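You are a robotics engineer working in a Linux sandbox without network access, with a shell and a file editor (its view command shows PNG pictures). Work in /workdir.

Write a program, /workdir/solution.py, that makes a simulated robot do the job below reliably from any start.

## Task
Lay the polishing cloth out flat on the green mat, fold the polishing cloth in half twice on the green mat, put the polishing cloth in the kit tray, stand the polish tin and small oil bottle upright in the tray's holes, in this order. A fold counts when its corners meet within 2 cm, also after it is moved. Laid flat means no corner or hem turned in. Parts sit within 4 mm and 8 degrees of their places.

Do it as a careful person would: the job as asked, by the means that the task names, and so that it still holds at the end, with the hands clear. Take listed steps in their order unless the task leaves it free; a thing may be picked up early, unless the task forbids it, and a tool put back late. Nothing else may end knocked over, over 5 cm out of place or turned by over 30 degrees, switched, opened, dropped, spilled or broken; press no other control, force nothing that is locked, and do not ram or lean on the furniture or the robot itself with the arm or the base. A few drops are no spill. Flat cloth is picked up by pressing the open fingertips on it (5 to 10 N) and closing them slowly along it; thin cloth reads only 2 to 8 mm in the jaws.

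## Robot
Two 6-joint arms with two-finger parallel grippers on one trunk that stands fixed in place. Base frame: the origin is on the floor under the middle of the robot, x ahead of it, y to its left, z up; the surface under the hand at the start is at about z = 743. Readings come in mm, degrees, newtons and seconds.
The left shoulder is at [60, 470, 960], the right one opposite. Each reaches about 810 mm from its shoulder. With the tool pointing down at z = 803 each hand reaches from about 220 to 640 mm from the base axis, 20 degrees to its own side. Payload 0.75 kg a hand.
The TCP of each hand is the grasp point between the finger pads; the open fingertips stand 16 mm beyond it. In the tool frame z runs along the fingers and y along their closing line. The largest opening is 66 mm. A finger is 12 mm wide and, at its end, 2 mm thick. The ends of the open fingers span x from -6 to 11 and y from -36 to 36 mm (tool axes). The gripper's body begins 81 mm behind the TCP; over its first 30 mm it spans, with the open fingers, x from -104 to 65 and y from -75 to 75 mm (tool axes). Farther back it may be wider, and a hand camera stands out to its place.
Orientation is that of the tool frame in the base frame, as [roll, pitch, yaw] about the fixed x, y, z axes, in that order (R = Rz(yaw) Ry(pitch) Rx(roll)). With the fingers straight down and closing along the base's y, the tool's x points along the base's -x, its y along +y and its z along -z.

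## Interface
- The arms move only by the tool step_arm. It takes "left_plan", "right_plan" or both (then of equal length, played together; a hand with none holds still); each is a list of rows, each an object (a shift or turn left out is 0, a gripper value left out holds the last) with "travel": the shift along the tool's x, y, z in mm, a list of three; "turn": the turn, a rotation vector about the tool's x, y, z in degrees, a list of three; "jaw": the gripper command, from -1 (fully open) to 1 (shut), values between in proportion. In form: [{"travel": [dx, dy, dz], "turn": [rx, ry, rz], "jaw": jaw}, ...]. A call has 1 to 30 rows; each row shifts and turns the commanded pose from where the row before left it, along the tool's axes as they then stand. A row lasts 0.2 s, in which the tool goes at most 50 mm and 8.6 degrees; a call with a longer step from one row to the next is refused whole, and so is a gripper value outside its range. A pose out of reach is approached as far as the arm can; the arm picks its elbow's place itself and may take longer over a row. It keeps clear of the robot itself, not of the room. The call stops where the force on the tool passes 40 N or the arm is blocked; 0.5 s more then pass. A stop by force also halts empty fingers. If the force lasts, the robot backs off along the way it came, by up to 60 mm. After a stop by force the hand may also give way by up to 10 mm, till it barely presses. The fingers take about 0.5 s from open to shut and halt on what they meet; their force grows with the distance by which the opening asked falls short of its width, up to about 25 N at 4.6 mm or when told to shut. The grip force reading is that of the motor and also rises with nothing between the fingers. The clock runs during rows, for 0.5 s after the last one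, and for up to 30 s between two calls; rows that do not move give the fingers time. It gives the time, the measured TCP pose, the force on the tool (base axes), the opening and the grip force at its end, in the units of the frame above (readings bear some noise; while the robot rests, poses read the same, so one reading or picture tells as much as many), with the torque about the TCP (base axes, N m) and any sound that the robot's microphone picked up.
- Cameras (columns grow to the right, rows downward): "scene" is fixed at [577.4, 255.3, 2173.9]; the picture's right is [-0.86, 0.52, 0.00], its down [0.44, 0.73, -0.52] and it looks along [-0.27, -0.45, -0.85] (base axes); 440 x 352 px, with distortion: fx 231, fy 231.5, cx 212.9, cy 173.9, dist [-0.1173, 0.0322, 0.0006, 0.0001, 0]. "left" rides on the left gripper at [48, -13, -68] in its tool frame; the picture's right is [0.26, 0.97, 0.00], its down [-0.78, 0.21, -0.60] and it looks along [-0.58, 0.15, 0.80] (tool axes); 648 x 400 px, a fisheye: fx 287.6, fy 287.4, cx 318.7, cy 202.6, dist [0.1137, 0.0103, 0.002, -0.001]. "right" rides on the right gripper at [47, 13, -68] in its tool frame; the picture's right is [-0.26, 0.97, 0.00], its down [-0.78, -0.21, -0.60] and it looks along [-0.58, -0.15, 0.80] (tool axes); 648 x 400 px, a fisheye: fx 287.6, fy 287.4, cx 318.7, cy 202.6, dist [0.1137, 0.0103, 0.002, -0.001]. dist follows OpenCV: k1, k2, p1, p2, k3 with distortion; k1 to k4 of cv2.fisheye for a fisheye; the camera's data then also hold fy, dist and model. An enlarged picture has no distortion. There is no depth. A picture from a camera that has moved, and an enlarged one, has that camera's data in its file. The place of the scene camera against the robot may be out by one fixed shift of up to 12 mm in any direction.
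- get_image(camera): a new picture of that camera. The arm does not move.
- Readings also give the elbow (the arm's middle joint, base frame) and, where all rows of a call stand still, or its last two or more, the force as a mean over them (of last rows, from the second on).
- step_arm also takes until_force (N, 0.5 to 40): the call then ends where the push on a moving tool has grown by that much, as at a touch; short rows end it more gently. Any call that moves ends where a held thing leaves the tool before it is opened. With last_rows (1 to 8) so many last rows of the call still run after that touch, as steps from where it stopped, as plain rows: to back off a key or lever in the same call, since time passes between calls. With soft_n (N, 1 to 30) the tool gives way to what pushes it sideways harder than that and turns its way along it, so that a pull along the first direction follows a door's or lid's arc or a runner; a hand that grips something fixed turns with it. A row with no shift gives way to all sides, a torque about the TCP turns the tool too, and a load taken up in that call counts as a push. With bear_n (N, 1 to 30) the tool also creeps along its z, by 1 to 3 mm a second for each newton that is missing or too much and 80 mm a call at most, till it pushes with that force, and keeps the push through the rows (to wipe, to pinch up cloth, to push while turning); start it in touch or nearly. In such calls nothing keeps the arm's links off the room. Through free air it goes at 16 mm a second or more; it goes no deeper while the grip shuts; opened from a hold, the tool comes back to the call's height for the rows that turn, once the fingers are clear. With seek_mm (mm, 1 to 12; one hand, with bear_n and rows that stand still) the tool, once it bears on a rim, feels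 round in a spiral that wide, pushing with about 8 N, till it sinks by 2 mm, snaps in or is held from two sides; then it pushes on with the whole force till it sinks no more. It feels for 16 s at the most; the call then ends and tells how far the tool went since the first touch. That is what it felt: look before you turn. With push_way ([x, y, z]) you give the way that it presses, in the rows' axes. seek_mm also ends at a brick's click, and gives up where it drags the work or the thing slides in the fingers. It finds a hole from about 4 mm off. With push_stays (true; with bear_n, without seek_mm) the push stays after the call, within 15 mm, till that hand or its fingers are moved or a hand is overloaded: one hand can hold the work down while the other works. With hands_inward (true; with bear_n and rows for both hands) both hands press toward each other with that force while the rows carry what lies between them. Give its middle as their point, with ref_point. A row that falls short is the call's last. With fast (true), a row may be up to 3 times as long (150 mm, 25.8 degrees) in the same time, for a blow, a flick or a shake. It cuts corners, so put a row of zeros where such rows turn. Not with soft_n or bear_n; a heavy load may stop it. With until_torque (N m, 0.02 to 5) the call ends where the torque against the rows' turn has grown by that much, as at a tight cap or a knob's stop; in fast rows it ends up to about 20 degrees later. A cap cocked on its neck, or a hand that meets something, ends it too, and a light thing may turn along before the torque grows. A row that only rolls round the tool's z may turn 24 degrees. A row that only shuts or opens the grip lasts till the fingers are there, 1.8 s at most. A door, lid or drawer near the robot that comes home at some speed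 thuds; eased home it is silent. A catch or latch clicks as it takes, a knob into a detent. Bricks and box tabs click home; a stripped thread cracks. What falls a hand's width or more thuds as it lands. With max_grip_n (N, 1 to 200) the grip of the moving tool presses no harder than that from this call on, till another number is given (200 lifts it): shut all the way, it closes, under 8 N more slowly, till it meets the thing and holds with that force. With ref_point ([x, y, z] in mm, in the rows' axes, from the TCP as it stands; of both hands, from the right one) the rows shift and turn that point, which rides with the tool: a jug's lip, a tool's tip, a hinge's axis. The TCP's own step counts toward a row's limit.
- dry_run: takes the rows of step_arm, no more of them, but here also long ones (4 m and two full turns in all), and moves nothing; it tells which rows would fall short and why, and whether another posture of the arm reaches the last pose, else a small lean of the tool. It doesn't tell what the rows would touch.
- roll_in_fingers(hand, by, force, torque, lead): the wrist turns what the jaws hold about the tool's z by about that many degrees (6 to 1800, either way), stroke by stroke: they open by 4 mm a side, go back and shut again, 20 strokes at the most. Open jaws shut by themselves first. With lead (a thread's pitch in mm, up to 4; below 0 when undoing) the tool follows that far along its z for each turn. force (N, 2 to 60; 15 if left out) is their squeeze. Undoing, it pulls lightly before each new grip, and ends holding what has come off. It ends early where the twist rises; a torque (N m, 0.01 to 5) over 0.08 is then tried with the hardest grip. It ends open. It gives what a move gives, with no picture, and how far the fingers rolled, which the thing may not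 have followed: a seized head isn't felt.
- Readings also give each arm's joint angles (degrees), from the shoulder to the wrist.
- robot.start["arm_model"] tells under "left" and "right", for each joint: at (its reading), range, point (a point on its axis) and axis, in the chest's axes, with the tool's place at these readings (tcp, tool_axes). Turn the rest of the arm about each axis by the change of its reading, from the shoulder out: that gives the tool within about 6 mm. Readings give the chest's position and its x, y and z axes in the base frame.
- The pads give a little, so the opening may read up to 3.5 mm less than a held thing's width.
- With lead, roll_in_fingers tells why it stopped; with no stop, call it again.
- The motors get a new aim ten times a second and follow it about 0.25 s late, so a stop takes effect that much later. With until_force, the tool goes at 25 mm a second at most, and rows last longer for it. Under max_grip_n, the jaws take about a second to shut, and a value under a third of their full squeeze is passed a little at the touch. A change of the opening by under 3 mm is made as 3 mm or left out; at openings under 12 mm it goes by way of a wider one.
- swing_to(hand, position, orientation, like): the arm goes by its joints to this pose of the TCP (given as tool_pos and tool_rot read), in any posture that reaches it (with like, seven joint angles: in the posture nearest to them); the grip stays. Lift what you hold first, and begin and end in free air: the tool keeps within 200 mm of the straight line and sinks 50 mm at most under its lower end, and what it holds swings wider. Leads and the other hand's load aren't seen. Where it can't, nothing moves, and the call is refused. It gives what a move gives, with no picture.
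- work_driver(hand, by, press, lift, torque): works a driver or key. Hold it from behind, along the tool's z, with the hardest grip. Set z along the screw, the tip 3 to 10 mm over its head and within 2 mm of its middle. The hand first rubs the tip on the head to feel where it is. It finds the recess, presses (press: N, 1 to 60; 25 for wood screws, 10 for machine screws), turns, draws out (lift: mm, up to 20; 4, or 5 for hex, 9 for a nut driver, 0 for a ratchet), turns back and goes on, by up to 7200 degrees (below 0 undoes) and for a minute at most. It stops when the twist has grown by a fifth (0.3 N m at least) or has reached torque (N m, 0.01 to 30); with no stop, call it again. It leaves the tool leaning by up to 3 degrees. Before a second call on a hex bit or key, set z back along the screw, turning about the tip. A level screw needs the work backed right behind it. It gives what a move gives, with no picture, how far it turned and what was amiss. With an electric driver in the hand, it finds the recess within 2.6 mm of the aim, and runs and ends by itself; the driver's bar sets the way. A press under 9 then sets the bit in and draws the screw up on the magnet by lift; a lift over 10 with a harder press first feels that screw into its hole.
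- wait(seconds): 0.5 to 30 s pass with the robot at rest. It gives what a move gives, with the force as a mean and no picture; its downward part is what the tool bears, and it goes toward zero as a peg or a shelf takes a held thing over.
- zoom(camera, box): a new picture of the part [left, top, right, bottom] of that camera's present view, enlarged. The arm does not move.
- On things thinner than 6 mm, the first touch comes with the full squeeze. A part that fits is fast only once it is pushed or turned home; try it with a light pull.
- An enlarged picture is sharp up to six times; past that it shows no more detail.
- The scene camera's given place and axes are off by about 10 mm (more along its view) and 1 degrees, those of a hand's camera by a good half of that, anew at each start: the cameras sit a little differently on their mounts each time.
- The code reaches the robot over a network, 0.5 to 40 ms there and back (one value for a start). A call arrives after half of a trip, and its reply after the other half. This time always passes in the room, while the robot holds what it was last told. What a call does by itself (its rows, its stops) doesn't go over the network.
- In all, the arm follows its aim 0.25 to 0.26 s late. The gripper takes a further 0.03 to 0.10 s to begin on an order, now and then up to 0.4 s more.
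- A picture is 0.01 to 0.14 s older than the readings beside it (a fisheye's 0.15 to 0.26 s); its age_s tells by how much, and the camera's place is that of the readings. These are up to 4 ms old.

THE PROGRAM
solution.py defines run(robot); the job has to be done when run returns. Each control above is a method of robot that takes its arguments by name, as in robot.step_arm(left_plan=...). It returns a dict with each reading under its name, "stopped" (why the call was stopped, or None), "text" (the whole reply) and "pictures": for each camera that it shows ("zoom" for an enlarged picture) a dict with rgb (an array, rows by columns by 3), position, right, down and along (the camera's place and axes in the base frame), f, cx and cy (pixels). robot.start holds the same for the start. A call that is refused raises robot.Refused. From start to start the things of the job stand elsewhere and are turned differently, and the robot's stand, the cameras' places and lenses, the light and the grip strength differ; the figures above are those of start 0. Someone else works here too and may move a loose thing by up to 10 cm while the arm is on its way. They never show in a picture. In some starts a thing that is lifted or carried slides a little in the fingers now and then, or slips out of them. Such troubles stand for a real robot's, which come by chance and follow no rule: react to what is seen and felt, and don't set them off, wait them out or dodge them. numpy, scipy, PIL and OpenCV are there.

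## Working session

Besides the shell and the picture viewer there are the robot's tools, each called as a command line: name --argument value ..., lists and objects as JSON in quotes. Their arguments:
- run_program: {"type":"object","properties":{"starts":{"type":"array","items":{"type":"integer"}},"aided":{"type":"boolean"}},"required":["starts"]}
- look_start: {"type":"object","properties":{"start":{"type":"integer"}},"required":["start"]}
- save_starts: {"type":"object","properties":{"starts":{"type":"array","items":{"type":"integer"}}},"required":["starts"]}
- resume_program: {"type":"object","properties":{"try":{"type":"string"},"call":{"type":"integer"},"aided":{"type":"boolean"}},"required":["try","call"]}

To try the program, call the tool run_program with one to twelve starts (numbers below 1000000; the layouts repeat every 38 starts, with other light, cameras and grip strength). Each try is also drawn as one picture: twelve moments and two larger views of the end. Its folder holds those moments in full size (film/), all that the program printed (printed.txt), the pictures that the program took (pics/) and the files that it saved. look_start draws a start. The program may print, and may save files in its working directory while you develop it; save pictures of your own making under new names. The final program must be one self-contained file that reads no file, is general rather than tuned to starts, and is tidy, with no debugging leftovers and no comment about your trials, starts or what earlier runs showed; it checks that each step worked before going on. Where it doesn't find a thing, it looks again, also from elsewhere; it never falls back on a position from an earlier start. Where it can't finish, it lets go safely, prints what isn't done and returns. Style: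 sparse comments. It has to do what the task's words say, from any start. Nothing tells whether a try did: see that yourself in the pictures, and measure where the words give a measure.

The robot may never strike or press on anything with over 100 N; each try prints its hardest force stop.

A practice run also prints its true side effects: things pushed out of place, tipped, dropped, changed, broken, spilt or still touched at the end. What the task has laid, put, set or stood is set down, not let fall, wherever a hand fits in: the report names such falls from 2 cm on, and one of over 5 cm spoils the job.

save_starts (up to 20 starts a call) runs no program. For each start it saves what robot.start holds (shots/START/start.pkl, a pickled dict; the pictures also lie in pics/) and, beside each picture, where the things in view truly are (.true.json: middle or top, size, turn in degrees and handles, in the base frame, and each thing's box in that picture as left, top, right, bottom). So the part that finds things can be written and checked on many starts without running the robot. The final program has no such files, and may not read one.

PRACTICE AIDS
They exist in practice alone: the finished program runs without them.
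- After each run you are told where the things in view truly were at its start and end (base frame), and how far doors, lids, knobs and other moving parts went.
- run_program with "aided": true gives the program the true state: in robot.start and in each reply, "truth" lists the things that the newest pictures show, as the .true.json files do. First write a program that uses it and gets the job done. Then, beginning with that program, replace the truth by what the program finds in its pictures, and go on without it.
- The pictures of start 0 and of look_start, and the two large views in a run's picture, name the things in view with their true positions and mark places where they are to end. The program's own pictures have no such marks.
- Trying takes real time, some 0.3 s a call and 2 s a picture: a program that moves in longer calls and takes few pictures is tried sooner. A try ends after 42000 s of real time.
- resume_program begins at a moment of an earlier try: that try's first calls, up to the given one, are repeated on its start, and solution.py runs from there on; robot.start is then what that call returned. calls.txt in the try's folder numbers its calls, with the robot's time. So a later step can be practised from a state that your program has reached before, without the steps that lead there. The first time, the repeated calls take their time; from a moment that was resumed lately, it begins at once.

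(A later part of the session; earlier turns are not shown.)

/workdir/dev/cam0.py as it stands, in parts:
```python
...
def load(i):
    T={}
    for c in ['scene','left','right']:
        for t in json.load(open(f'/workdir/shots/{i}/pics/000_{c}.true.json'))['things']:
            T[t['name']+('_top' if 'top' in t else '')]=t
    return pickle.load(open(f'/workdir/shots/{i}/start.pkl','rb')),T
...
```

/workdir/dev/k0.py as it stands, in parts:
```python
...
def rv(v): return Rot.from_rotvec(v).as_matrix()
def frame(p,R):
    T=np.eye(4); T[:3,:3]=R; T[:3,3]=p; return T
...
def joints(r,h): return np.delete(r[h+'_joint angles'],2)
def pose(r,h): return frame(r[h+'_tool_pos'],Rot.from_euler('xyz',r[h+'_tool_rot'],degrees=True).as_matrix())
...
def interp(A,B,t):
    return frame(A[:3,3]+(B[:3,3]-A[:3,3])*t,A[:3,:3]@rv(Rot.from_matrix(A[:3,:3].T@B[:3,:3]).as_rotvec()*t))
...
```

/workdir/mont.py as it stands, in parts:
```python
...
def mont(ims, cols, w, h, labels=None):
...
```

```bash
cd /workdir && cat > dev/v0.py <<'E'
import numpy as np, cv2
from k0 import *
from scipy import ndimage as ndi
_R={}
class View:
    def __init__(s,p,T=None):
        s.rgb=p['rgb']; u,_,v=np.linalg.svd(np.array([p['right'],p['down'],p['along']],float).T)
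        s.T=frame(p['position'],u@v) if T is None else T
        s.f=np.array([p['f'],p.get('fy',p['f'])]); s.c=np.array([p['cx'],p['cy']]); s.model=p.get('model'); s.d=np.array(p.get('dist',[0]*5),float)
        lg=np.log(cv2.GaussianBlur(s.rgb.astype(np.float32),(0,0),1.0)+3)
        s.a=lg[...,1]-lg[...,0]; s.b=lg[...,1]-lg[...,2]; s.l=lg[...,1]
        m=(s.a>.34)&(s.b>.05)&(s.b<.55)&(s.l>3.4)
        if m.sum()>2000:
            s.cast=np.array([np.median(s.a[m])-.52,np.median(s.b[m])-.29]); s.a=s.a-s.cast[0]; s.b=s.b-s.cast[1]
        s.mat=(np.hypot(s.a-.52,(s.b-.29))<.17)&(s.l>3.3)
    def proj(s,P):
        return s.pix((np.asarray(P,float)-s.T[:3,3])@s.T[:3,:3])
    def pix(s,q):
        x,y,z=q[...,0],q[...,1],q[...,2]; k=s.d
        if s.model=='fisheye':
            r=np.hypot(x,y)+1e-9; t=np.arctan2(r,z); t2=t*t
            td=t*(1+t2*(k[0]+t2*(k[1]+t2*(k[2]+t2*k[3])))); a,b=x/r*td,y/r*td
        else:
            z=np.maximum(z,1e-3); a,b=x/z,y/z; r2=a*a+b*b; g=1+r2*(k[0]+r2*(k[1]+r2*k[4])); a,b=a*g,b*g
        return np.stack([a,b],-1)*s.f+s.c
    def rays(s,uv):
        n=(np.asarray(uv,float)-s.c)/s.f; r=np.linalg.norm(n,axis=-1,keepdims=True)+1e-9; k=s.d
        if s.model=='fisheye':
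            t=np.linspace(0,1.5,600); t2=t*t; t=np.interp(r,t*(1+t2*(k[0]+t2*(k[1]+t2*(k[2]+t2*k[3])))),t)
        else:
            t=np.linspace(0,4,1600); t2=t*t; t=np.arctan(np.interp(r,t*(1+t2*(k[0]+t2*(k[1]+t2*k[4]))),t))
        return np.concatenate([n/r*np.sin(t),np.cos(t)],-1)
    def ground(s,uv,z=743):
        d=s.rays(uv)@s.T[:3,:3].T
        return s.T[:3,3]+d*((z-s.T[2,3])/np.minimum(d[...,2:],-1e-3))
    def ortho(s,c,half,res=1,z=743,img=None):
        g=np.arange(-half,half,res)+res/2; X,Y=np.meshgrid(c[0]-g,c[1]-g,indexing='ij')
        u=s.proj(np.stack([X,Y,np.full_like(X,z)],-1)).astype(np.float32)
        return cv2.remap(s.rgb if img is None else img,u[...,0],u[...,1],cv2.INTER_LINEAR)
def ridges(V,sg=1.5):
    g=cv2.GaussianBlur(np.log(V.rgb.astype(np.float32).sum(2)+10),(0,0),sg)
    gy,gx=np.gradient(g); gxy,gxx=np.gradient(gx); gyy=np.gradient(gy,axis=0)
    dif=np.hypot(gxx-gyy,2*gxy); st=np.minimum(-(gxx+gyy-dif)/2,dif)
    th=.5*np.arctan2(-2*gxy,gyy-gxx); nx,ny=np.cos(th),np.sin(th)
    t=(gx*nx+gy*ny)/np.maximum(-(gxx+gyy-dif)/2,1e-6)
    m=cv2.erode(cv2.morphologyEx(V.mat.astype(np.uint8),cv2.MORPH_CLOSE,np.ones((3,3))),np.ones((7,7)))>0
    m&=(np.abs(t)<.6)&(st>0)
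    m[:3]=m[-3:]=False; m[:,:3]=m[:,-3:]=False
    if m.sum()<100: return None
    m&=st>np.percentile(st[m],55)
    v,u=np.nonzero(m); n=np.stack([nx[m],ny[m]],1)
    return np.stack([u,v],1)+n*t[m][:,None],n,np.minimum(st[m]/np.percentile(st[m],70),1)**2
PITCH=np.array([20.,20.])
def fit_grid(V,org,sig=(15,5)):
    R=ridges(V)
    if R is None: return 0,0
    uv,n,w=R; T0=V.T.copy()
    P=V.ground(uv); t=V.ground(uv+n[:,::-1]*[1,-1])-P; t/=np.linalg.norm(t,axis=1,keepdims=True)
    k=(np.abs(t[:,0])>np.abs(t[:,1])).astype(int); I=np.arange(len(k))
    sc=np.abs((V.ground(uv+n)-P)[I,k])
    ok=(np.abs(t[I,k])<.35)&(sc<3)
    uv,w,k,sc,P=uv[ok],w[ok],k[ok],sc[ok],P[ok]; I=np.arange(len(k)); ray=V.rays(uv)
    if len(k)<100: return 0,0
    z=np.exp(2j*np.pi*(P[I,k]-org[k])/PITCH[k])*w
    cs=P[::max(1,len(P)//150),:2]; W=np.exp(-((cs[:,None]-P[None,:,:2])**2).sum(-1)/(2*28**2))
    Z=np.stack([W@(z*(k==a)) for a in(0,1)],1); best=np.argmax(np.abs(Z).min(1)/np.sqrt(W@w+10))
    T=V.T.copy(); T[:2,3]-=np.angle(Z[best])/(2*np.pi)*PITCH
    dist=np.linalg.norm(P[:,:2]-cs[best],axis=1); e=np.eye(3)[k]; x=np.zeros(6)
    prior=np.diag([1/sig[0]**2]*3+[1/np.radians(sig[1])**2]*3)
    for rad,cut in [(35,5),(35,4),(50,4),(50,3),(70,3),(70,3),(100,3),(100,2),(140,2),(190,2),(250,2),(350,2),(700,1),(700,.5),(700,.5)]:
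        d=ray@T[:3,:3].T; lam=(743-T[2,3])/d[:,2]; P=T[:3,3]+d*lam[:,None]
        r=(P[I,k]-org[k]+PITCH[k]/2)%PITCH[k]-PITCH[k]/2
        A=e.copy(); A[:,2]=-d[I,k]/d[:,2]; J=np.c_[A,np.cross(d*lam[:,None],A)]
        inl=np.clip(1-(r/(cut+1.2*sc))**2,0,1)**2
        ww=w*inl*(dist<rad)/(sc**2+.1)*.3
        H=J.T@(J*ww[:,None])+prior; dx=-np.linalg.solve(H,J.T@(ww*r)+prior@x); x+=dx
        T[:3,3]+=dx[:3]; T[:3,:3]=rv(dx[3:])@T[:3,:3]
    V.T=T; V.cov=np.linalg.inv(H)
    return min((w*np.cos(2*np.pi*r/PITCH[k]))[k==a].sum()/(w[k==a].sum()+1e-9) for a in(0,1)),len(k)
E
cat > dev/t1.py <<'E'
import sys; sys.path.insert(0,'/workdir'); sys.path.insert(0,'/workdir/dev')
from v0 import *; from mont import mont
np.set_printoptions(precision=2,suppress=True,linewidth=170)
L=pickle.load(open('/workdir/runs/005_start2/log.pkl','rb')); m=np.array([443,31,743.])
ims=[]
for e in L:
    if e[0]=='pic' and e[1]=='right':
        t=time.time(); V=View(e[3]); T0=V.T.copy(); q=fit_grid(V,m)
        print(np.round(q,2),V.T[:3,3]-T0[:3,3],Rot.from_matrix(V.T[:3,:3]@T0[:3,:3].T).as_rotvec(degrees=True),int(T0[2,3]),np.sqrt(np.diag(V.cov))*[1,1,1,57,57,57],V.cast,'%.2f'%(time.time()-t))
        if T0[2,3]>1090: ims.append(V.ortho(m,280,.75)[...,::-1])
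cv2.imwrite('/workdir/pics/a.png',mont([ims[0],ims[3]],2,747,747))
E
python3 dev/t1.py
```

```text
[   0.95 2328.  ] [ -4.23 -13.43   5.49] [ 1.99 -0.58 -2.9 ] 1117 [1.02 0.64 1.02 0.12 0.13 0.04] [ 0.03 -0.14] 0.06
[   0.96 2209.  ] [-24.5  -32.85   6.89] [ 1.84 -0.62 -2.92] 1117 [1.22 0.67 1.02 0.12 0.17 0.05] [ 0.03 -0.14] 0.04
[   0.95 2642.  ] [ -4.03 -12.94   6.07] [ 1.92 -0.56 -2.91] 1117 [0.96 0.59 0.92 0.11 0.13 0.04] [ 0.02 -0.14] 0.04
[   0.97 2155.  ] [-5.04 -0.48  4.33] [ 1.85  0.45 -2.48] 1175 [1.27 1.88 0.94 0.24 0.17 0.05] [ 0.03 -0.15] 0.03
[   0.98 3734.  ] [  0.59 -11.39  -0.09] [ 2.28  1.01 -2.47] 1052 [0.48 0.46 0.29 0.08 0.07 0.03] [ 0.01 -0.13] 0.04
[   0.99 6257.  ] [-5.74 -0.58  4.09] [ 2.43  0.88 -2.85] 952 [0.25 0.24 0.16 0.06 0.06 0.02] [ 0.02 -0.14] 0.07
[   0.94 3907.  ] [ -5.46 -13.78   0.31] [ 3.29  0.77 -2.65] 884 [0.21 0.19 0.19 0.06 0.08 0.03] [ 0.02 -0.14] 0.05
[   0.97 3258.  ] [ -6.29 -19.33   1.03] [ 2.67  0.02 -2.3 ] 1165 [1.08 0.87 0.56 0.11 0.14 0.04] [ 0.02 -0.14] 0.05
[   0.98 3665.  ] [-0.7  -9.4   7.63] [ 1.82  0.19 -2.44] 1072 [0.62 0.51 0.25 0.07 0.1  0.03] [ 0.01 -0.13] 0.05
[   0.99 4575.  ] [  5.77 -13.24   0.39] [ 1.68  1.83 -2.82] 949 [0.23 0.28 0.18 0.07 0.05 0.03] [ 0.02 -0.13] 0.05
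[   0.99 4354.  ] [-3.87  6.41  4.6 ] [ 2.99  1.34 -2.76] 876 [0.17 0.16 0.18 0.04 0.08 0.03] [ 0.03 -0.14] 0.05
[   0.97 3253.  ] [ -5.16 -17.04   2.74] [ 2.51  0.17 -2.32] 1167 [1.09 0.89 0.49 0.11 0.14 0.03] [ 0.01 -0.14] 0.05
[   0.98 3009.  ] [ -4.55 -26.07  -1.79] [ 3.08  1.46 -2.51] 1040 [0.57 0.59 0.55 0.12 0.09 0.04] [ 0.02 -0.14] 0.05
[   0.99 4131.  ] [ 14.24 -14.97   3.43] [ 2.77  0.69 -2.51] 946 [0.23 0.26 0.16 0.04 0.06 0.02] [ 0.01 -0.13] 0.05
[   1. 5904.] [-3.56  2.06  4.93] [ 2.18  1.08 -3.59] 884 [0.16 0.16 0.13 0.05 0.06 0.02] [ 0.02 -0.14] 0.07
[   0.96 2297.  ] [-1.86 -7.53  9.4 ] [ 2.86  0.71 -2.29] 1145 [1.25 1.2  0.86 0.15 0.18 0.05] [ 0.02 -0.14] 0.04
[   0.98 3237.  ] [-2.98 -6.24  0.71] [ 2.51  0.97 -2.77] 1044 [0.51 0.46 0.34 0.09 0.07 0.03] [ 0.03 -0.14] 0.05
[   0.96 4685.  ] [ 2.28 -9.29  9.61] [ 1.94  0.26 -2.84] 962 [0.39 0.26 0.13 0.06 0.09 0.02] [ 0.01 -0.12] 0.06
[   0.95 4729.  ] [ 4.91 -9.9  11.36] [ 2.39  0.14 -2.98] 913 [0.33 0.26 0.11 0.08 0.1  0.02] [ 0.   -0.13] 0.06
[   0.97 2858.  ] [ 13.6  -22.7    2.04] [ 2.77  0.97 -2.4 ] 1157 [0.87 0.89 0.61 0.11 0.12 0.04] [ 0.01 -0.14] 0.04
[   0.99 3727.  ] [ -2.25 -14.24   8.62] [ 1.79  0.45 -2.98] 1062 [0.62 0.53 0.35 0.09 0.11 0.03] [ 0.01 -0.14] 0.05
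[   0.99 5216.  ] [-6.58  3.13  4.01] [ 2.98  1.3  -2.84] 937 [0.26 0.24 0.21 0.06 0.07 0.02] [ 0.03 -0.14] 0.06
[   0.98 4863.  ] [  1.37 -10.5   -1.16] [ 2.36  1.55 -2.96] 890 [0.15 0.16 0.16 0.06 0.03 0.03] [ 0.01 -0.13] 0.05
[   0.97 3209.  ] [14.47 -1.78  4.29] [ 2.36  0.73 -2.34] 1162 [1.   1.01 0.53 0.13 0.13 0.04] [ 0.02 -0.14] 0.04
[   0.95 3574.  ] [-0.14 -6.22  7.64] [ 2.26  0.21 -2.81] 1056 [0.65 0.51 0.32 0.08 0.11 0.03] [ 0.02 -0.13] 0.05
```

View /workdir/pics/a.png

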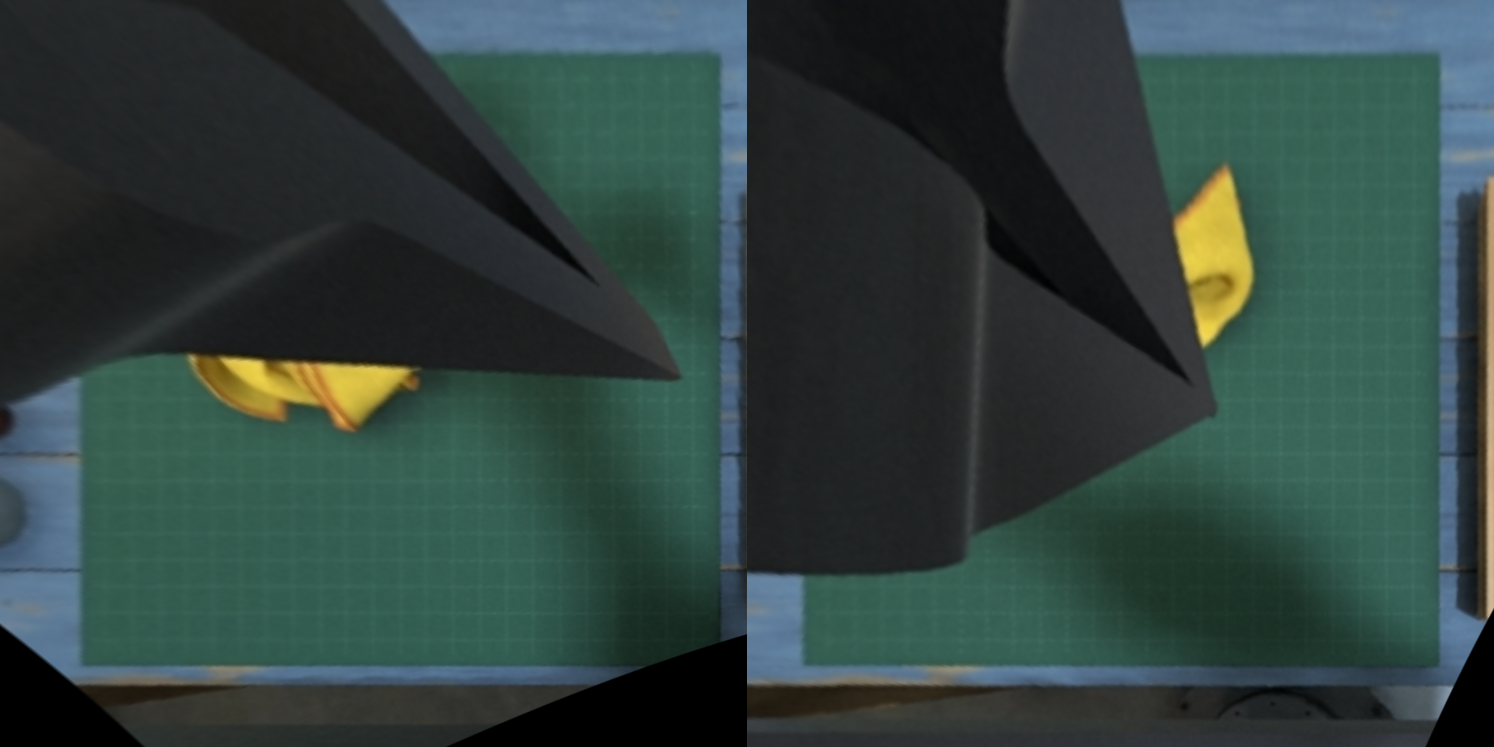

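```bash
cd /workdir && cat >> dev/v0.py <<'E'
HALF=np.array([228,238.])
def fit_cell(V,m,n=5):
    """misfit for whole-cell shifts"""
    v,u=np.mgrid[2:V.rgb.shape[0]:3,2:V.rgb.shape[1]:3]
    k=np.ones((5,5),np.uint8)
    mat=cv2.erode(V.mat.astype(np.uint8),k)[v,u]>0
    blue=cv2.erode(((V.b<-.02)&(V.a>.08)&(V.l>4)).astype(np.uint8),k)[v,u]>0
    uv=np.stack([u,v],-1); P=V.ground(uv)[...,:2]-m[:2]
    near=np.abs(P).max(-1)<400
    A,B=P[mat&near],P[blue&near]; sh=np.arange(-n,n+1)*20.
    ins=lambda Q,a,e:(np.abs(Q[None,:,a]+sh[:,None])<HALF[a]+e).astype(np.float32)
    cost=len(A)-ins(A,0,3)@ins(A,1,3).T+ins(B,0,-3)@ins(B,1,-3).T
    return cost,sh
def locate(V,m,sig=(15,5)):
    T0=V.T.copy(); q,n=fit_grid(V,m+[10,0,0],sig)
    cost,sh=fit_cell(V,m); d=V.T[:2,3]-T0[:2,3]
    c=cost+3*((sh[:,None]+d[0])**2+(sh[None]+d[1])**2)/sig[0]**2
    i,j=np.unravel_index(np.argmin(c),c.shape); V.T[:2,3]+=sh[i],sh[j]
    return q,cost[i,j],np.sort(c.ravel())[1]-c[i,j]
E
cat > dev/t2.py <<'E'
import sys; sys.path.insert(0,'/workdir'); sys.path.insert(0,'/workdir/dev')
from v0 import *; from mont import mont
import glob
np.set_printoptions(precision=2,suppress=True,linewidth=170)
D={}
for f in sorted(glob.glob('/workdir/runs/005_*/log.pkl')):
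    L=pickle.load(open(f,'rb'))
    m=[np.array(t['top']) for e in L if e[0]=='pic' for t in e[4]['truth'] if t['name']=='green mat'][0]
    for e in L:
        if e[0]=='pic':
            V=View(e[3]); T0=V.T.copy(); q=locate(V,m); h=e[1]
            if q[0]<.8 or q[1]>10 or q[2]<10: print(f,h,np.round(q,2)); continue
            D.setdefault((f[14:24],h),[]).append(dict(T0=T0,T=V.T,tool=pose(e[4],h),q=joints(e[4],h),cmd=e[5][h],cov=V.cov,F=np.r_[e[4][h+'_wrist_force'],e[4][h+'_ft_torque']]))
pickle.dump(D,open('/workdir/dev/cal.pkl','wb'))
E
python3 dev/t2.py
cat > dev/t3.py <<'E'
import sys; sys.path.insert(0,'/workdir'); sys.path.insert(0,'/workdir/dev')
from v0 import *
from scipy.optimize import least_squares
np.set_printoptions(precision=2,suppress=True,linewidth=190)
D=pickle.load(open('/workdir/dev/cal.pkl','rb'))
def grav(h,q):
    r=np.radians(q); s=SG[h]; B=ry(r[1]+r[2]); R=B@rz(s*r[3])@ry(r[4]); t=R[:,2]
    tq=np.cross(t,[0,0,-1.])
    return np.array([np.sin(r[1]+A1)+.7*np.sin(r[1]+r[2])+.15*t[0],np.sin(r[1]+r[2])+.2*t[0],s*tq@B[:,2],tq@R[:,1]])
for (f,h),E in D.items():
    X=np.linalg.inv(E[0]['tool'])@E[0]['T0']
    for e in E: e['qq']=ik(h,e['tool']); e['dq']=ik(h,e['cmd'])-e['qq']; e['g']=grav(h,e['qq'])
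    for mode in range(4):
        def res(x,raw=False):
            out=[]
            for e in E:
                q=e['qq']+x[:6]
                if mode>=1: q[1:5]+=x[12:16]*e['g']
                if mode>=2: q[3:5]+=x[22:24]*np.tanh(e['g'][2:]/.05)
                if mode>=3: q+=x[16:22]*np.tanh(e['dq']/.15)
                T=fk(h,q)@X@frame(x[6:9],rv(np.radians(x[9:12])))
                tip=np.linalg.inv(X)@[0,0,16,1]
                out.append(np.r_[(e['T']@tip-T@tip)[:3],Rot.from_matrix(e['T'][:3,:3]@T[:3,:3].T).as_rotvec(degrees=True)*(1 if raw else 4)])
            return np.array(out) if raw else np.r_[np.ravel(out),x/np.r_[[3]*6,[8]*3,[.7]*3,[1]*12]]
        x=least_squares(res,np.zeros(24)).x
        print(f,h,mode,res(x,1).std(0),x[:6],x[6:12],x[12:16] if mode else '',x[22:24] if mode>1 else '',x[16:22] if mode>2 else '')
E
python3 dev/t3.py
```

```text
/workdir/runs/005_start0/log.pkl left [0.94 0.   3.77]
/workdir/runs/005_start0/log.pkl left [0.97 0.   1.03]
/workdir/runs/005_start0/log.pkl left [0.98 0.   2.1 ]
/workdir/runs/005_start0/log.pkl left [0.96 0.   0.15]
/workdir/runs/005_start0/log.pkl left [0.96 0.   9.37]
/workdir/runs/005_start0/log.pkl left [0.98 0.   7.89]
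/workdir/runs/005_start0/log.pkl left [0.96 0.   0.45]
/workdir/runs/005_start0/log.pkl left [0.92 0.   2.61]
/workdir/runs/005_start0/log.pkl right [  0.78   0.   133.26]
/workdir/runs/005_start0/log.pkl right [0.93 0.   5.61]
/workdir/runs/005_start0/log.pkl right [0.82 0.   3.65]
/workdir/runs/005_start0/log.pkl right [0.94 0.   6.52]
/workdir/runs/005_start0/log.pkl right [0.87 0.   0.41]
/workdir/runs/005_start0/log.pkl right [0.82 0.   1.38]
/workdir/runs/005_start0/log.pkl right [0.88 0.   4.63]
/workdir/runs/005_start0/log.pkl right [0.93 0.   9.56]
/workdir/runs/005_start2/log.pkl left [0.93 0.   6.86]
/workdir/runs/005_start2/log.pkl left [0.89 0.   6.9 ]
/workdir/runs/005_start2/log.pkl left [0.97 0.   5.74]
/workdir/runs/005_start2/log.pkl left [0.93 0.   8.1 ]
/workdir/runs/005_start2/log.pkl left [0.95 0.   8.67]
/workdir/runs/005_start2/log.pkl left [0.96 0.   7.35]
/workdir/runs/005_start7/log.pkl left [0.97 0.   9.96]
/workdir/runs/005_start7/log.pkl left [0.99 0.   6.26]
/workdir/runs/005_start7/log.pkl left [0.94 0.   7.37]
/workdir/runs/005_start7/log.pkl left [0.97 0.   2.27]
/workdir/runs/005_start7/log.pkl left [0.98 0.   3.5 ]
/workdir/runs/005_start7/log.pkl left [0.94 0.   4.27]
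/workdir/runs/005_start7/log.pkl left [0.97 0.   3.57]
/workdir/runs/005_start7/log.pkl left [0.93 0.   5.49]
/workdir/runs/005_start7/log.pkl left [0.9  0.   6.06]
/workdir/runs/005_start7/log.pkl left [0.98 0.   4.29]
/workdir/runs/005_start7/log.pkl left [0.97 0.   1.55]
/workdir/runs/005_start7/log.pkl left [0.96 0.   5.68]
/workdir/runs/005_start7/log.pkl right [ 0.74  0.   87.05]
/workdir/runs/005_start7/log.pkl right [ 0.75  0.   60.47]
/workdir/runs/005_start7/log.pkl right [0.77 0.   4.97]
/workdir/runs/005_start7/log.pkl right [ 0.74  0.   24.97]
/workdir/runs/005_start7/log.pkl right [ 0.75  0.   38.01]
/workdir/runs/005_start7/log.pkl right [0.78 0.   9.98]
/workdir/runs/005_start7/log.pkl right [ 0.78  0.   28.47]
/workdir/runs/005_start7/log.pkl right [ 0.78  0.   92.83]
/workdir/runs/005_start7/log.pkl right [0.73 0.   7.43]
/workdir/runs/005_start7/log.pkl right [ 0.76  0.   41.9 ]
/workdir/runs/005_start7/log.pkl right [ 0.7  0.  41.1]
/workdir/runs/005_start9/log.pkl left [0.93 0.   7.72]
/workdir/runs/005_start9/log.pkl left [0.94 0.   6.79]
/workdir/runs/005_start9/log.pkl left [0.94 0.   8.46]
/workdir/runs/005_start9/log.pkl left [0.97 0.   9.6 ]
/workdir/runs/005_start9/log.pkl left [0.96 0.   8.12]
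/workdir/runs/005_start9/log.pkl left [0.97 0.   7.17]
/workdir/runs/005_start9/log.pkl right [0.95 0.   9.63]
/workdir/runs/005_start9/log.pkl right [0.94 0.   4.11]
/workdir/runs/005_start9/log.pkl right [0.97 0.   5.29]
005_start0 left 0 [0.69 0.74 0.55 0.09 0.13 0.07] [ 0.6   0.33 -0.23 -1.86 -0.17  1.22] [-1.37  0.39  9.89 -0.15 -0.13 -0.17]   
005_start0 left 1 [0.66 0.73 0.54 0.09 0.13 0.07] [ 0.6   0.08 -0.14 -1.84 -0.21  1.22] [-1.4   0.42 10.12 -0.13 -0.1  -0.15] [ 0.16 -0.02 -0.09 -0.02]  
005_start0 left 2 [0.65 0.72 0.54 0.09 0.13 0.07] [ 0.6   0.08 -0.15 -1.84 -0.2   1.22] [-1.39  0.41 10.13 -0.13 -0.1  -0.15] [ 0.16 -0.02 -0.18  0.04] [ 0.02 -0.03] 
005_start0 left 3 [0.58 0.74 0.53 0.08 0.13 0.07] [ 0.61  0.03 -0.33 -1.84 -0.18  1.22] [-1.35  0.48 10.11 -0.14 -0.1  -0.15] [ 0.2   0.15 -0.14  0.11] [ 0.02 -0.04] [ 0.   -0.01  0.01 -0.02  0.06  0.  ]
005_start0 right 0 [1.38 1.06 0.57 0.12 0.19 0.17] [ 1.58  0.59 -0.19 -3.73 -0.88 -3.58] [ 2.47  2.93 -3.    0.39 -0.41 -0.57]   
005_start0 right 1 [1.35 1.01 0.59 0.15 0.16 0.17] [ 1.59  0.66 -0.71 -3.75 -0.81 -3.55] [ 2.43  2.99 -3.15  0.4  -0.4  -0.56] [-0.04  0.51  0.64 -0.35]  
005_start0 right 2 [1.32 1.   0.59 0.15 0.17 0.17] [ 1.59  0.64 -0.61 -3.74 -0.72 -3.55] [ 2.39  3.   -3.12  0.39 -0.42 -0.57] [-0.03  0.41  0.23 -0.08] [ 0.07 -0.18] 
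005_start0 right 3 [1.15 0.91 0.63 0.15 0.17 0.14] [ 1.65  0.54 -0.83 -3.78 -0.7  -3.49] [ 2.3   3.08 -2.89  0.37 -0.41 -0.56] [0.05 0.63 0.31 0.05] [ 0.07 -0.2 ] [ 0.07 -0.08 -0.04 -0.08  0.05 -0.09]
005_start2 left 0 [0.75 0.6  0.88 0.12 0.13 0.08] [ 0.5   0.59 -0.57 -1.86  0.75 -2.67] [-2.36  0.25 -2.41  0.21  0.17  0.32]   
005_start2 left 1 [0.74 0.62 0.73 0.14 0.12 0.08] [ 0.49  0.87 -1.01 -1.84  0.75 -2.68] [-2.33  0.34 -2.85  0.2   0.16  0.32] [-0.17  0.38 -0.15 -0.08]  
005_start2 left 2 [0.72 0.6  0.73 0.14 0.13 0.08] [ 0.49  0.87 -1.03 -1.84  0.75 -2.68] [-2.32  0.34 -2.87  0.21  0.16  0.32] [-0.17  0.4   0.19 -0.02] [-0.08 -0.03] 
005_start2 left 3 [0.72 0.54 0.71 0.13 0.12 0.08] [ 0.5   0.69 -0.75 -1.86  0.72 -2.67] [-2.31  0.43 -2.85  0.21  0.17  0.32] [-0.03  0.15  0.16  0.12] [-0.06 -0.04] [-0.02 -0.07 -0.02 -0.03  0.04 -0.01]
005_start2 right 0 [0.91 1.4  1.05 0.17 0.14 0.22] [ 0.02 -0.29  0.31  1.14 -1.04  2.71] [  5.42  -5.64 -11.27  -0.33   0.31   0.37]   
005_start2 right 1 [0.78 1.3  0.85 0.18 0.12 0.21] [ 0.02 -0.85  0.17  1.15 -1.01  2.71] [  5.51  -5.5  -10.73  -0.31   0.27   0.34] [ 0.34  0.28  1.01 -0.4 ]  
005_start2 right 2 [0.78 1.28 0.85 0.18 0.12 0.22] [ 0.03 -0.85  0.17  1.15 -0.98  2.71] [  5.5   -5.48 -10.66  -0.33   0.28   0.35] [ 0.34  0.29  0.19 -0.3 ] [ 0.15 -0.04] 
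005_start2 right 3 [0.71 1.15 0.81 0.18 0.14 0.14] [ 0.03 -0.78  0.29  1.15 -0.88  2.7 ] [  5.43  -5.57 -10.63  -0.32   0.27   0.34] [ 0.27  0.16  0.07 -0.49] [ 0.18 -0.09] [ 0.03  0.02 -0.03  0.03 -0.17 -0.17]
005_start7 left 0 [0.9  1.28 1.49 0.29 0.21 0.22] [-0.24  0.73 -1.07 -0.1   1.39 -0.64] [ 7.57  1.35  4.08 -0.25 -0.05 -0.05]   
005_start7 left 1 [0.78 1.31 1.38 0.27 0.17 0.23] [-0.24  1.49 -1.31 -0.05  1.48 -0.65] [ 7.84  1.21  3.5  -0.39 -0.03 -0.04] [-0.48  0.02  0.17  0.2 ]  
005_start7 left 2 [0.78 1.3  1.38 0.27 0.17 0.23] [-0.24  1.49 -1.27 -0.05  1.46 -0.65] [ 7.86  1.22  3.38 -0.36 -0.02 -0.04] [-0.47 -0.01  0.47  0.27] [-0.09 -0.04] 
005_start7 left 3 [0.79 1.26 1.3  0.27 0.17 0.2 ] [-0.23  1.32 -1.31 -0.08  1.37 -0.61] [ 7.67  1.73  3.13 -0.36 -0.04 -0.05] [-0.33  0.1   0.07  0.17] [-0.03 -0.02] [-0.03 -0.07 -0.06 -0.03  0.01 -0.2 ]
005_start7 right 0 [0.59 0.81 0.96 0.24 0.14 0.1 ] [-0.74  0.4  -0.59  0.8   1.16 -1.54] [-4.24 -7.83  1.88  0.3  -0.22 -0.23]   
005_start7 right 1 [0.59 0.82 0.59 0.22 0.18 0.1 ] [-0.75  1.1  -1.01  0.81  1.13 -1.56] [-4.24 -7.53  1.15  0.28 -0.2  -0.22] [-0.48  0.39 -0.2  -0.15]  
005_start7 right 2 [0.59 0.82 0.58 0.22 0.18 0.1 ] [-0.75  1.1  -1.02  0.81  1.13 -1.56] [-4.23 -7.53  1.14  0.29 -0.2  -0.22] [-0.47  0.4  -0.08 -0.25] [-0.02  0.04] 
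005_start7 right 3 [0.59 0.78 0.55 0.21 0.19 0.1 ] [-0.77  1.02 -1.06  0.8   1.11 -1.56] [-4.15 -7.37  1.01  0.28 -0.21 -0.23] [-0.4   0.49  0.01 -0.37] [-0.02  0.06] [-0.03 -0.    0.03  0.01  0.03  0.01]
005_start9 left 0 [0.59 0.85 0.58 0.14 0.13 0.06] [-0.2  -0.06  0.22  0.92 -0.5   2.07] [-1.34  1.88 -5.98  0.13  0.24  0.05]   
005_start9 left 1 [0.61 0.8  0.34 0.14 0.13 0.06] [-0.2  -0.35 -0.38  0.91 -0.44  2.08] [-1.46  1.95 -5.69  0.15  0.24  0.05] [ 0.19  0.66  0.15 -0.32]  
005_start9 left 2 [0.61 0.79 0.34 0.14 0.13 0.06] [-0.2  -0.35 -0.37  0.91 -0.45  2.08] [-1.46  1.96 -5.7   0.14  0.24  0.05] [ 0.19  0.65  0.15 -0.36] [0.   0.02] 
005_start9 left 3 [0.61 0.73 0.32 0.13 0.14 0.07] [-0.2  -0.35 -0.18  0.94 -0.47  2.06] [-1.41  1.96 -5.66  0.13  0.25  0.06] [ 0.19  0.44  0.11 -0.2 ] [-0.    0.01] [ 0.03 -0.   -0.03  0.02  0.02  0.01]
005_start9 right 0 [1.35 1.31 1.02 0.17 0.19 0.17] [-1.3  -0.58  0.95  4.27 -1.23 -0.24] [ 0.42 -2.42  0.64 -0.76 -0.53 -0.42]   
005_start9 right 1 [1.24 1.29 0.84 0.19 0.2  0.16] [-1.29 -1.15  0.96  4.26 -1.25 -0.23] [ 0.45 -2.28  1.21 -0.73 -0.57 -0.44] [ 0.34  0.13  0.77 -0.23]  
005_start9 right 2 [1.23 1.29 0.84 0.19 0.2  0.16] [-1.29 -1.15  0.96  4.27 -1.24 -0.23] [ 0.45 -2.28  1.23 -0.73 -0.57 -0.44] [ 0.34  0.13  0.44 -0.21] [ 0.05 -0.01] 
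005_start9 right 3 [1.18 1.23 0.71 0.19 0.23 0.12] [-1.27 -1.16  1.52  4.25 -1.28 -0.23] [ 0.47 -2.17  1.18 -0.73 -0.57 -0.44] [ 0.32 -0.37  0.5  -0.26] [0.05 0.02] [ 0.04 -0.02 -0.1   0.04 -0.02 -0.09]
```

```bash
cd /workdir && cat > dev/t4.py <<'E'
import sys; sys.path.insert(0,'/workdir'); sys.path.insert(0,'/workdir/dev')
from v0 import *
import glob
np.set_printoptions(precision=2,suppress=True,linewidth=190)
def grav(h,q):
    r=np.radians(q); s=SG[h]; B=ry(r[1]+r[2]); R=B@rz(s*r[3])@ry(r[4]); t=R[:,2]
    tq=np.cross(t,[0,0,-1.])
    return np.array([0,np.sin(r[1]+A1)+.7*np.sin(r[1]+r[2])+.15*t[0],np.sin(r[1]+r[2])+.2*t[0],s*tq@B[:,2],tq@R[:,1],0])
for f in sorted(glob.glob('/workdir/runs/005_*/log.pkl')):
    L=[e for e in pickle.load(open(f,'rb')) if e[0]=='move']
    for h in SH:
        A=[]
        for a,b in zip(L,L[1:]):
            if np.abs(a[1][h]-b[1][h]).max()<1: continue
            qc=ik(h,b[1][h]); qp=ik(h,interp(a[1][h],b[1][h],.9)); q=ik(h,pose(b[2],h))
            A.append([qc-q,np.tanh((qc-qp)/.2),grav(h,q)])
        A=np.array(A); o=[]
        for j in range(6):
            M=np.c_[A[:,1,j],A[:,2,j]]; x=np.linalg.lstsq(M,A[:,0,j],rcond=None)[0]; o.append(np.r_[x,(M@x-A[:,0,j]).std()])
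        o=np.array(o); print(f[14:24],h,'fric',o[:,0],'grav',o[:,1],'res',o[:,2])
E
python3 dev/t4.py
```

```text
005_start0 left fric [ 0.12  0.56  0.33 -0.01 -0.07  0.19] grav [ 0.   -0.24  0.14  0.12 -0.6   0.  ] res [0.17 0.3  0.42 0.25 0.33 0.3 ]
005_start0 right fric [0.23 0.58 0.4  0.1  0.11 0.3 ] grav [ 0.   -0.16 -0.18 -0.06 -0.71  0.  ] res [0.16 0.27 0.31 0.28 0.29 0.23]
005_start2 left fric [0.2  0.49 0.44 0.1  0.2  0.37] grav [ 0.   -0.2  -0.07  0.31 -0.86  0.  ] res [0.21 0.27 0.4  0.33 0.3  0.36]
005_start2 right fric [0.13 0.48 0.44 0.18 0.12 0.44] grav [ 0.   -0.26 -0.2   1.09 -0.18  0.  ] res [0.19 0.51 0.61 0.35 0.39 0.27]
005_start7 left fric [0.14 0.43 0.43 0.18 0.02 0.2 ] grav [ 0.   -0.09 -0.12  1.08 -0.53  0.  ] res [0.19 0.43 0.49 0.33 0.33 0.3 ]
005_start7 right fric [ 0.29  0.43  0.25  0.3  -0.06  0.31] grav [ 0.   -0.33 -0.06  3.42 -1.07  0.  ] res [0.25 0.41 0.27 0.37 0.23 0.27]
005_start9 left fric [0.25 0.4  0.4  0.11 0.11 0.36] grav [ 0.   -0.1  -0.14  0.28 -0.49  0.  ] res [0.19 0.28 0.44 0.26 0.34 0.22]
005_start9 right fric [0.16 0.47 0.4  0.23 0.04 0.39] grav [ 0.   -0.25 -0.28  1.89  0.13  0.  ] res [0.17 0.49 0.41 0.32 0.31 0.27]
```

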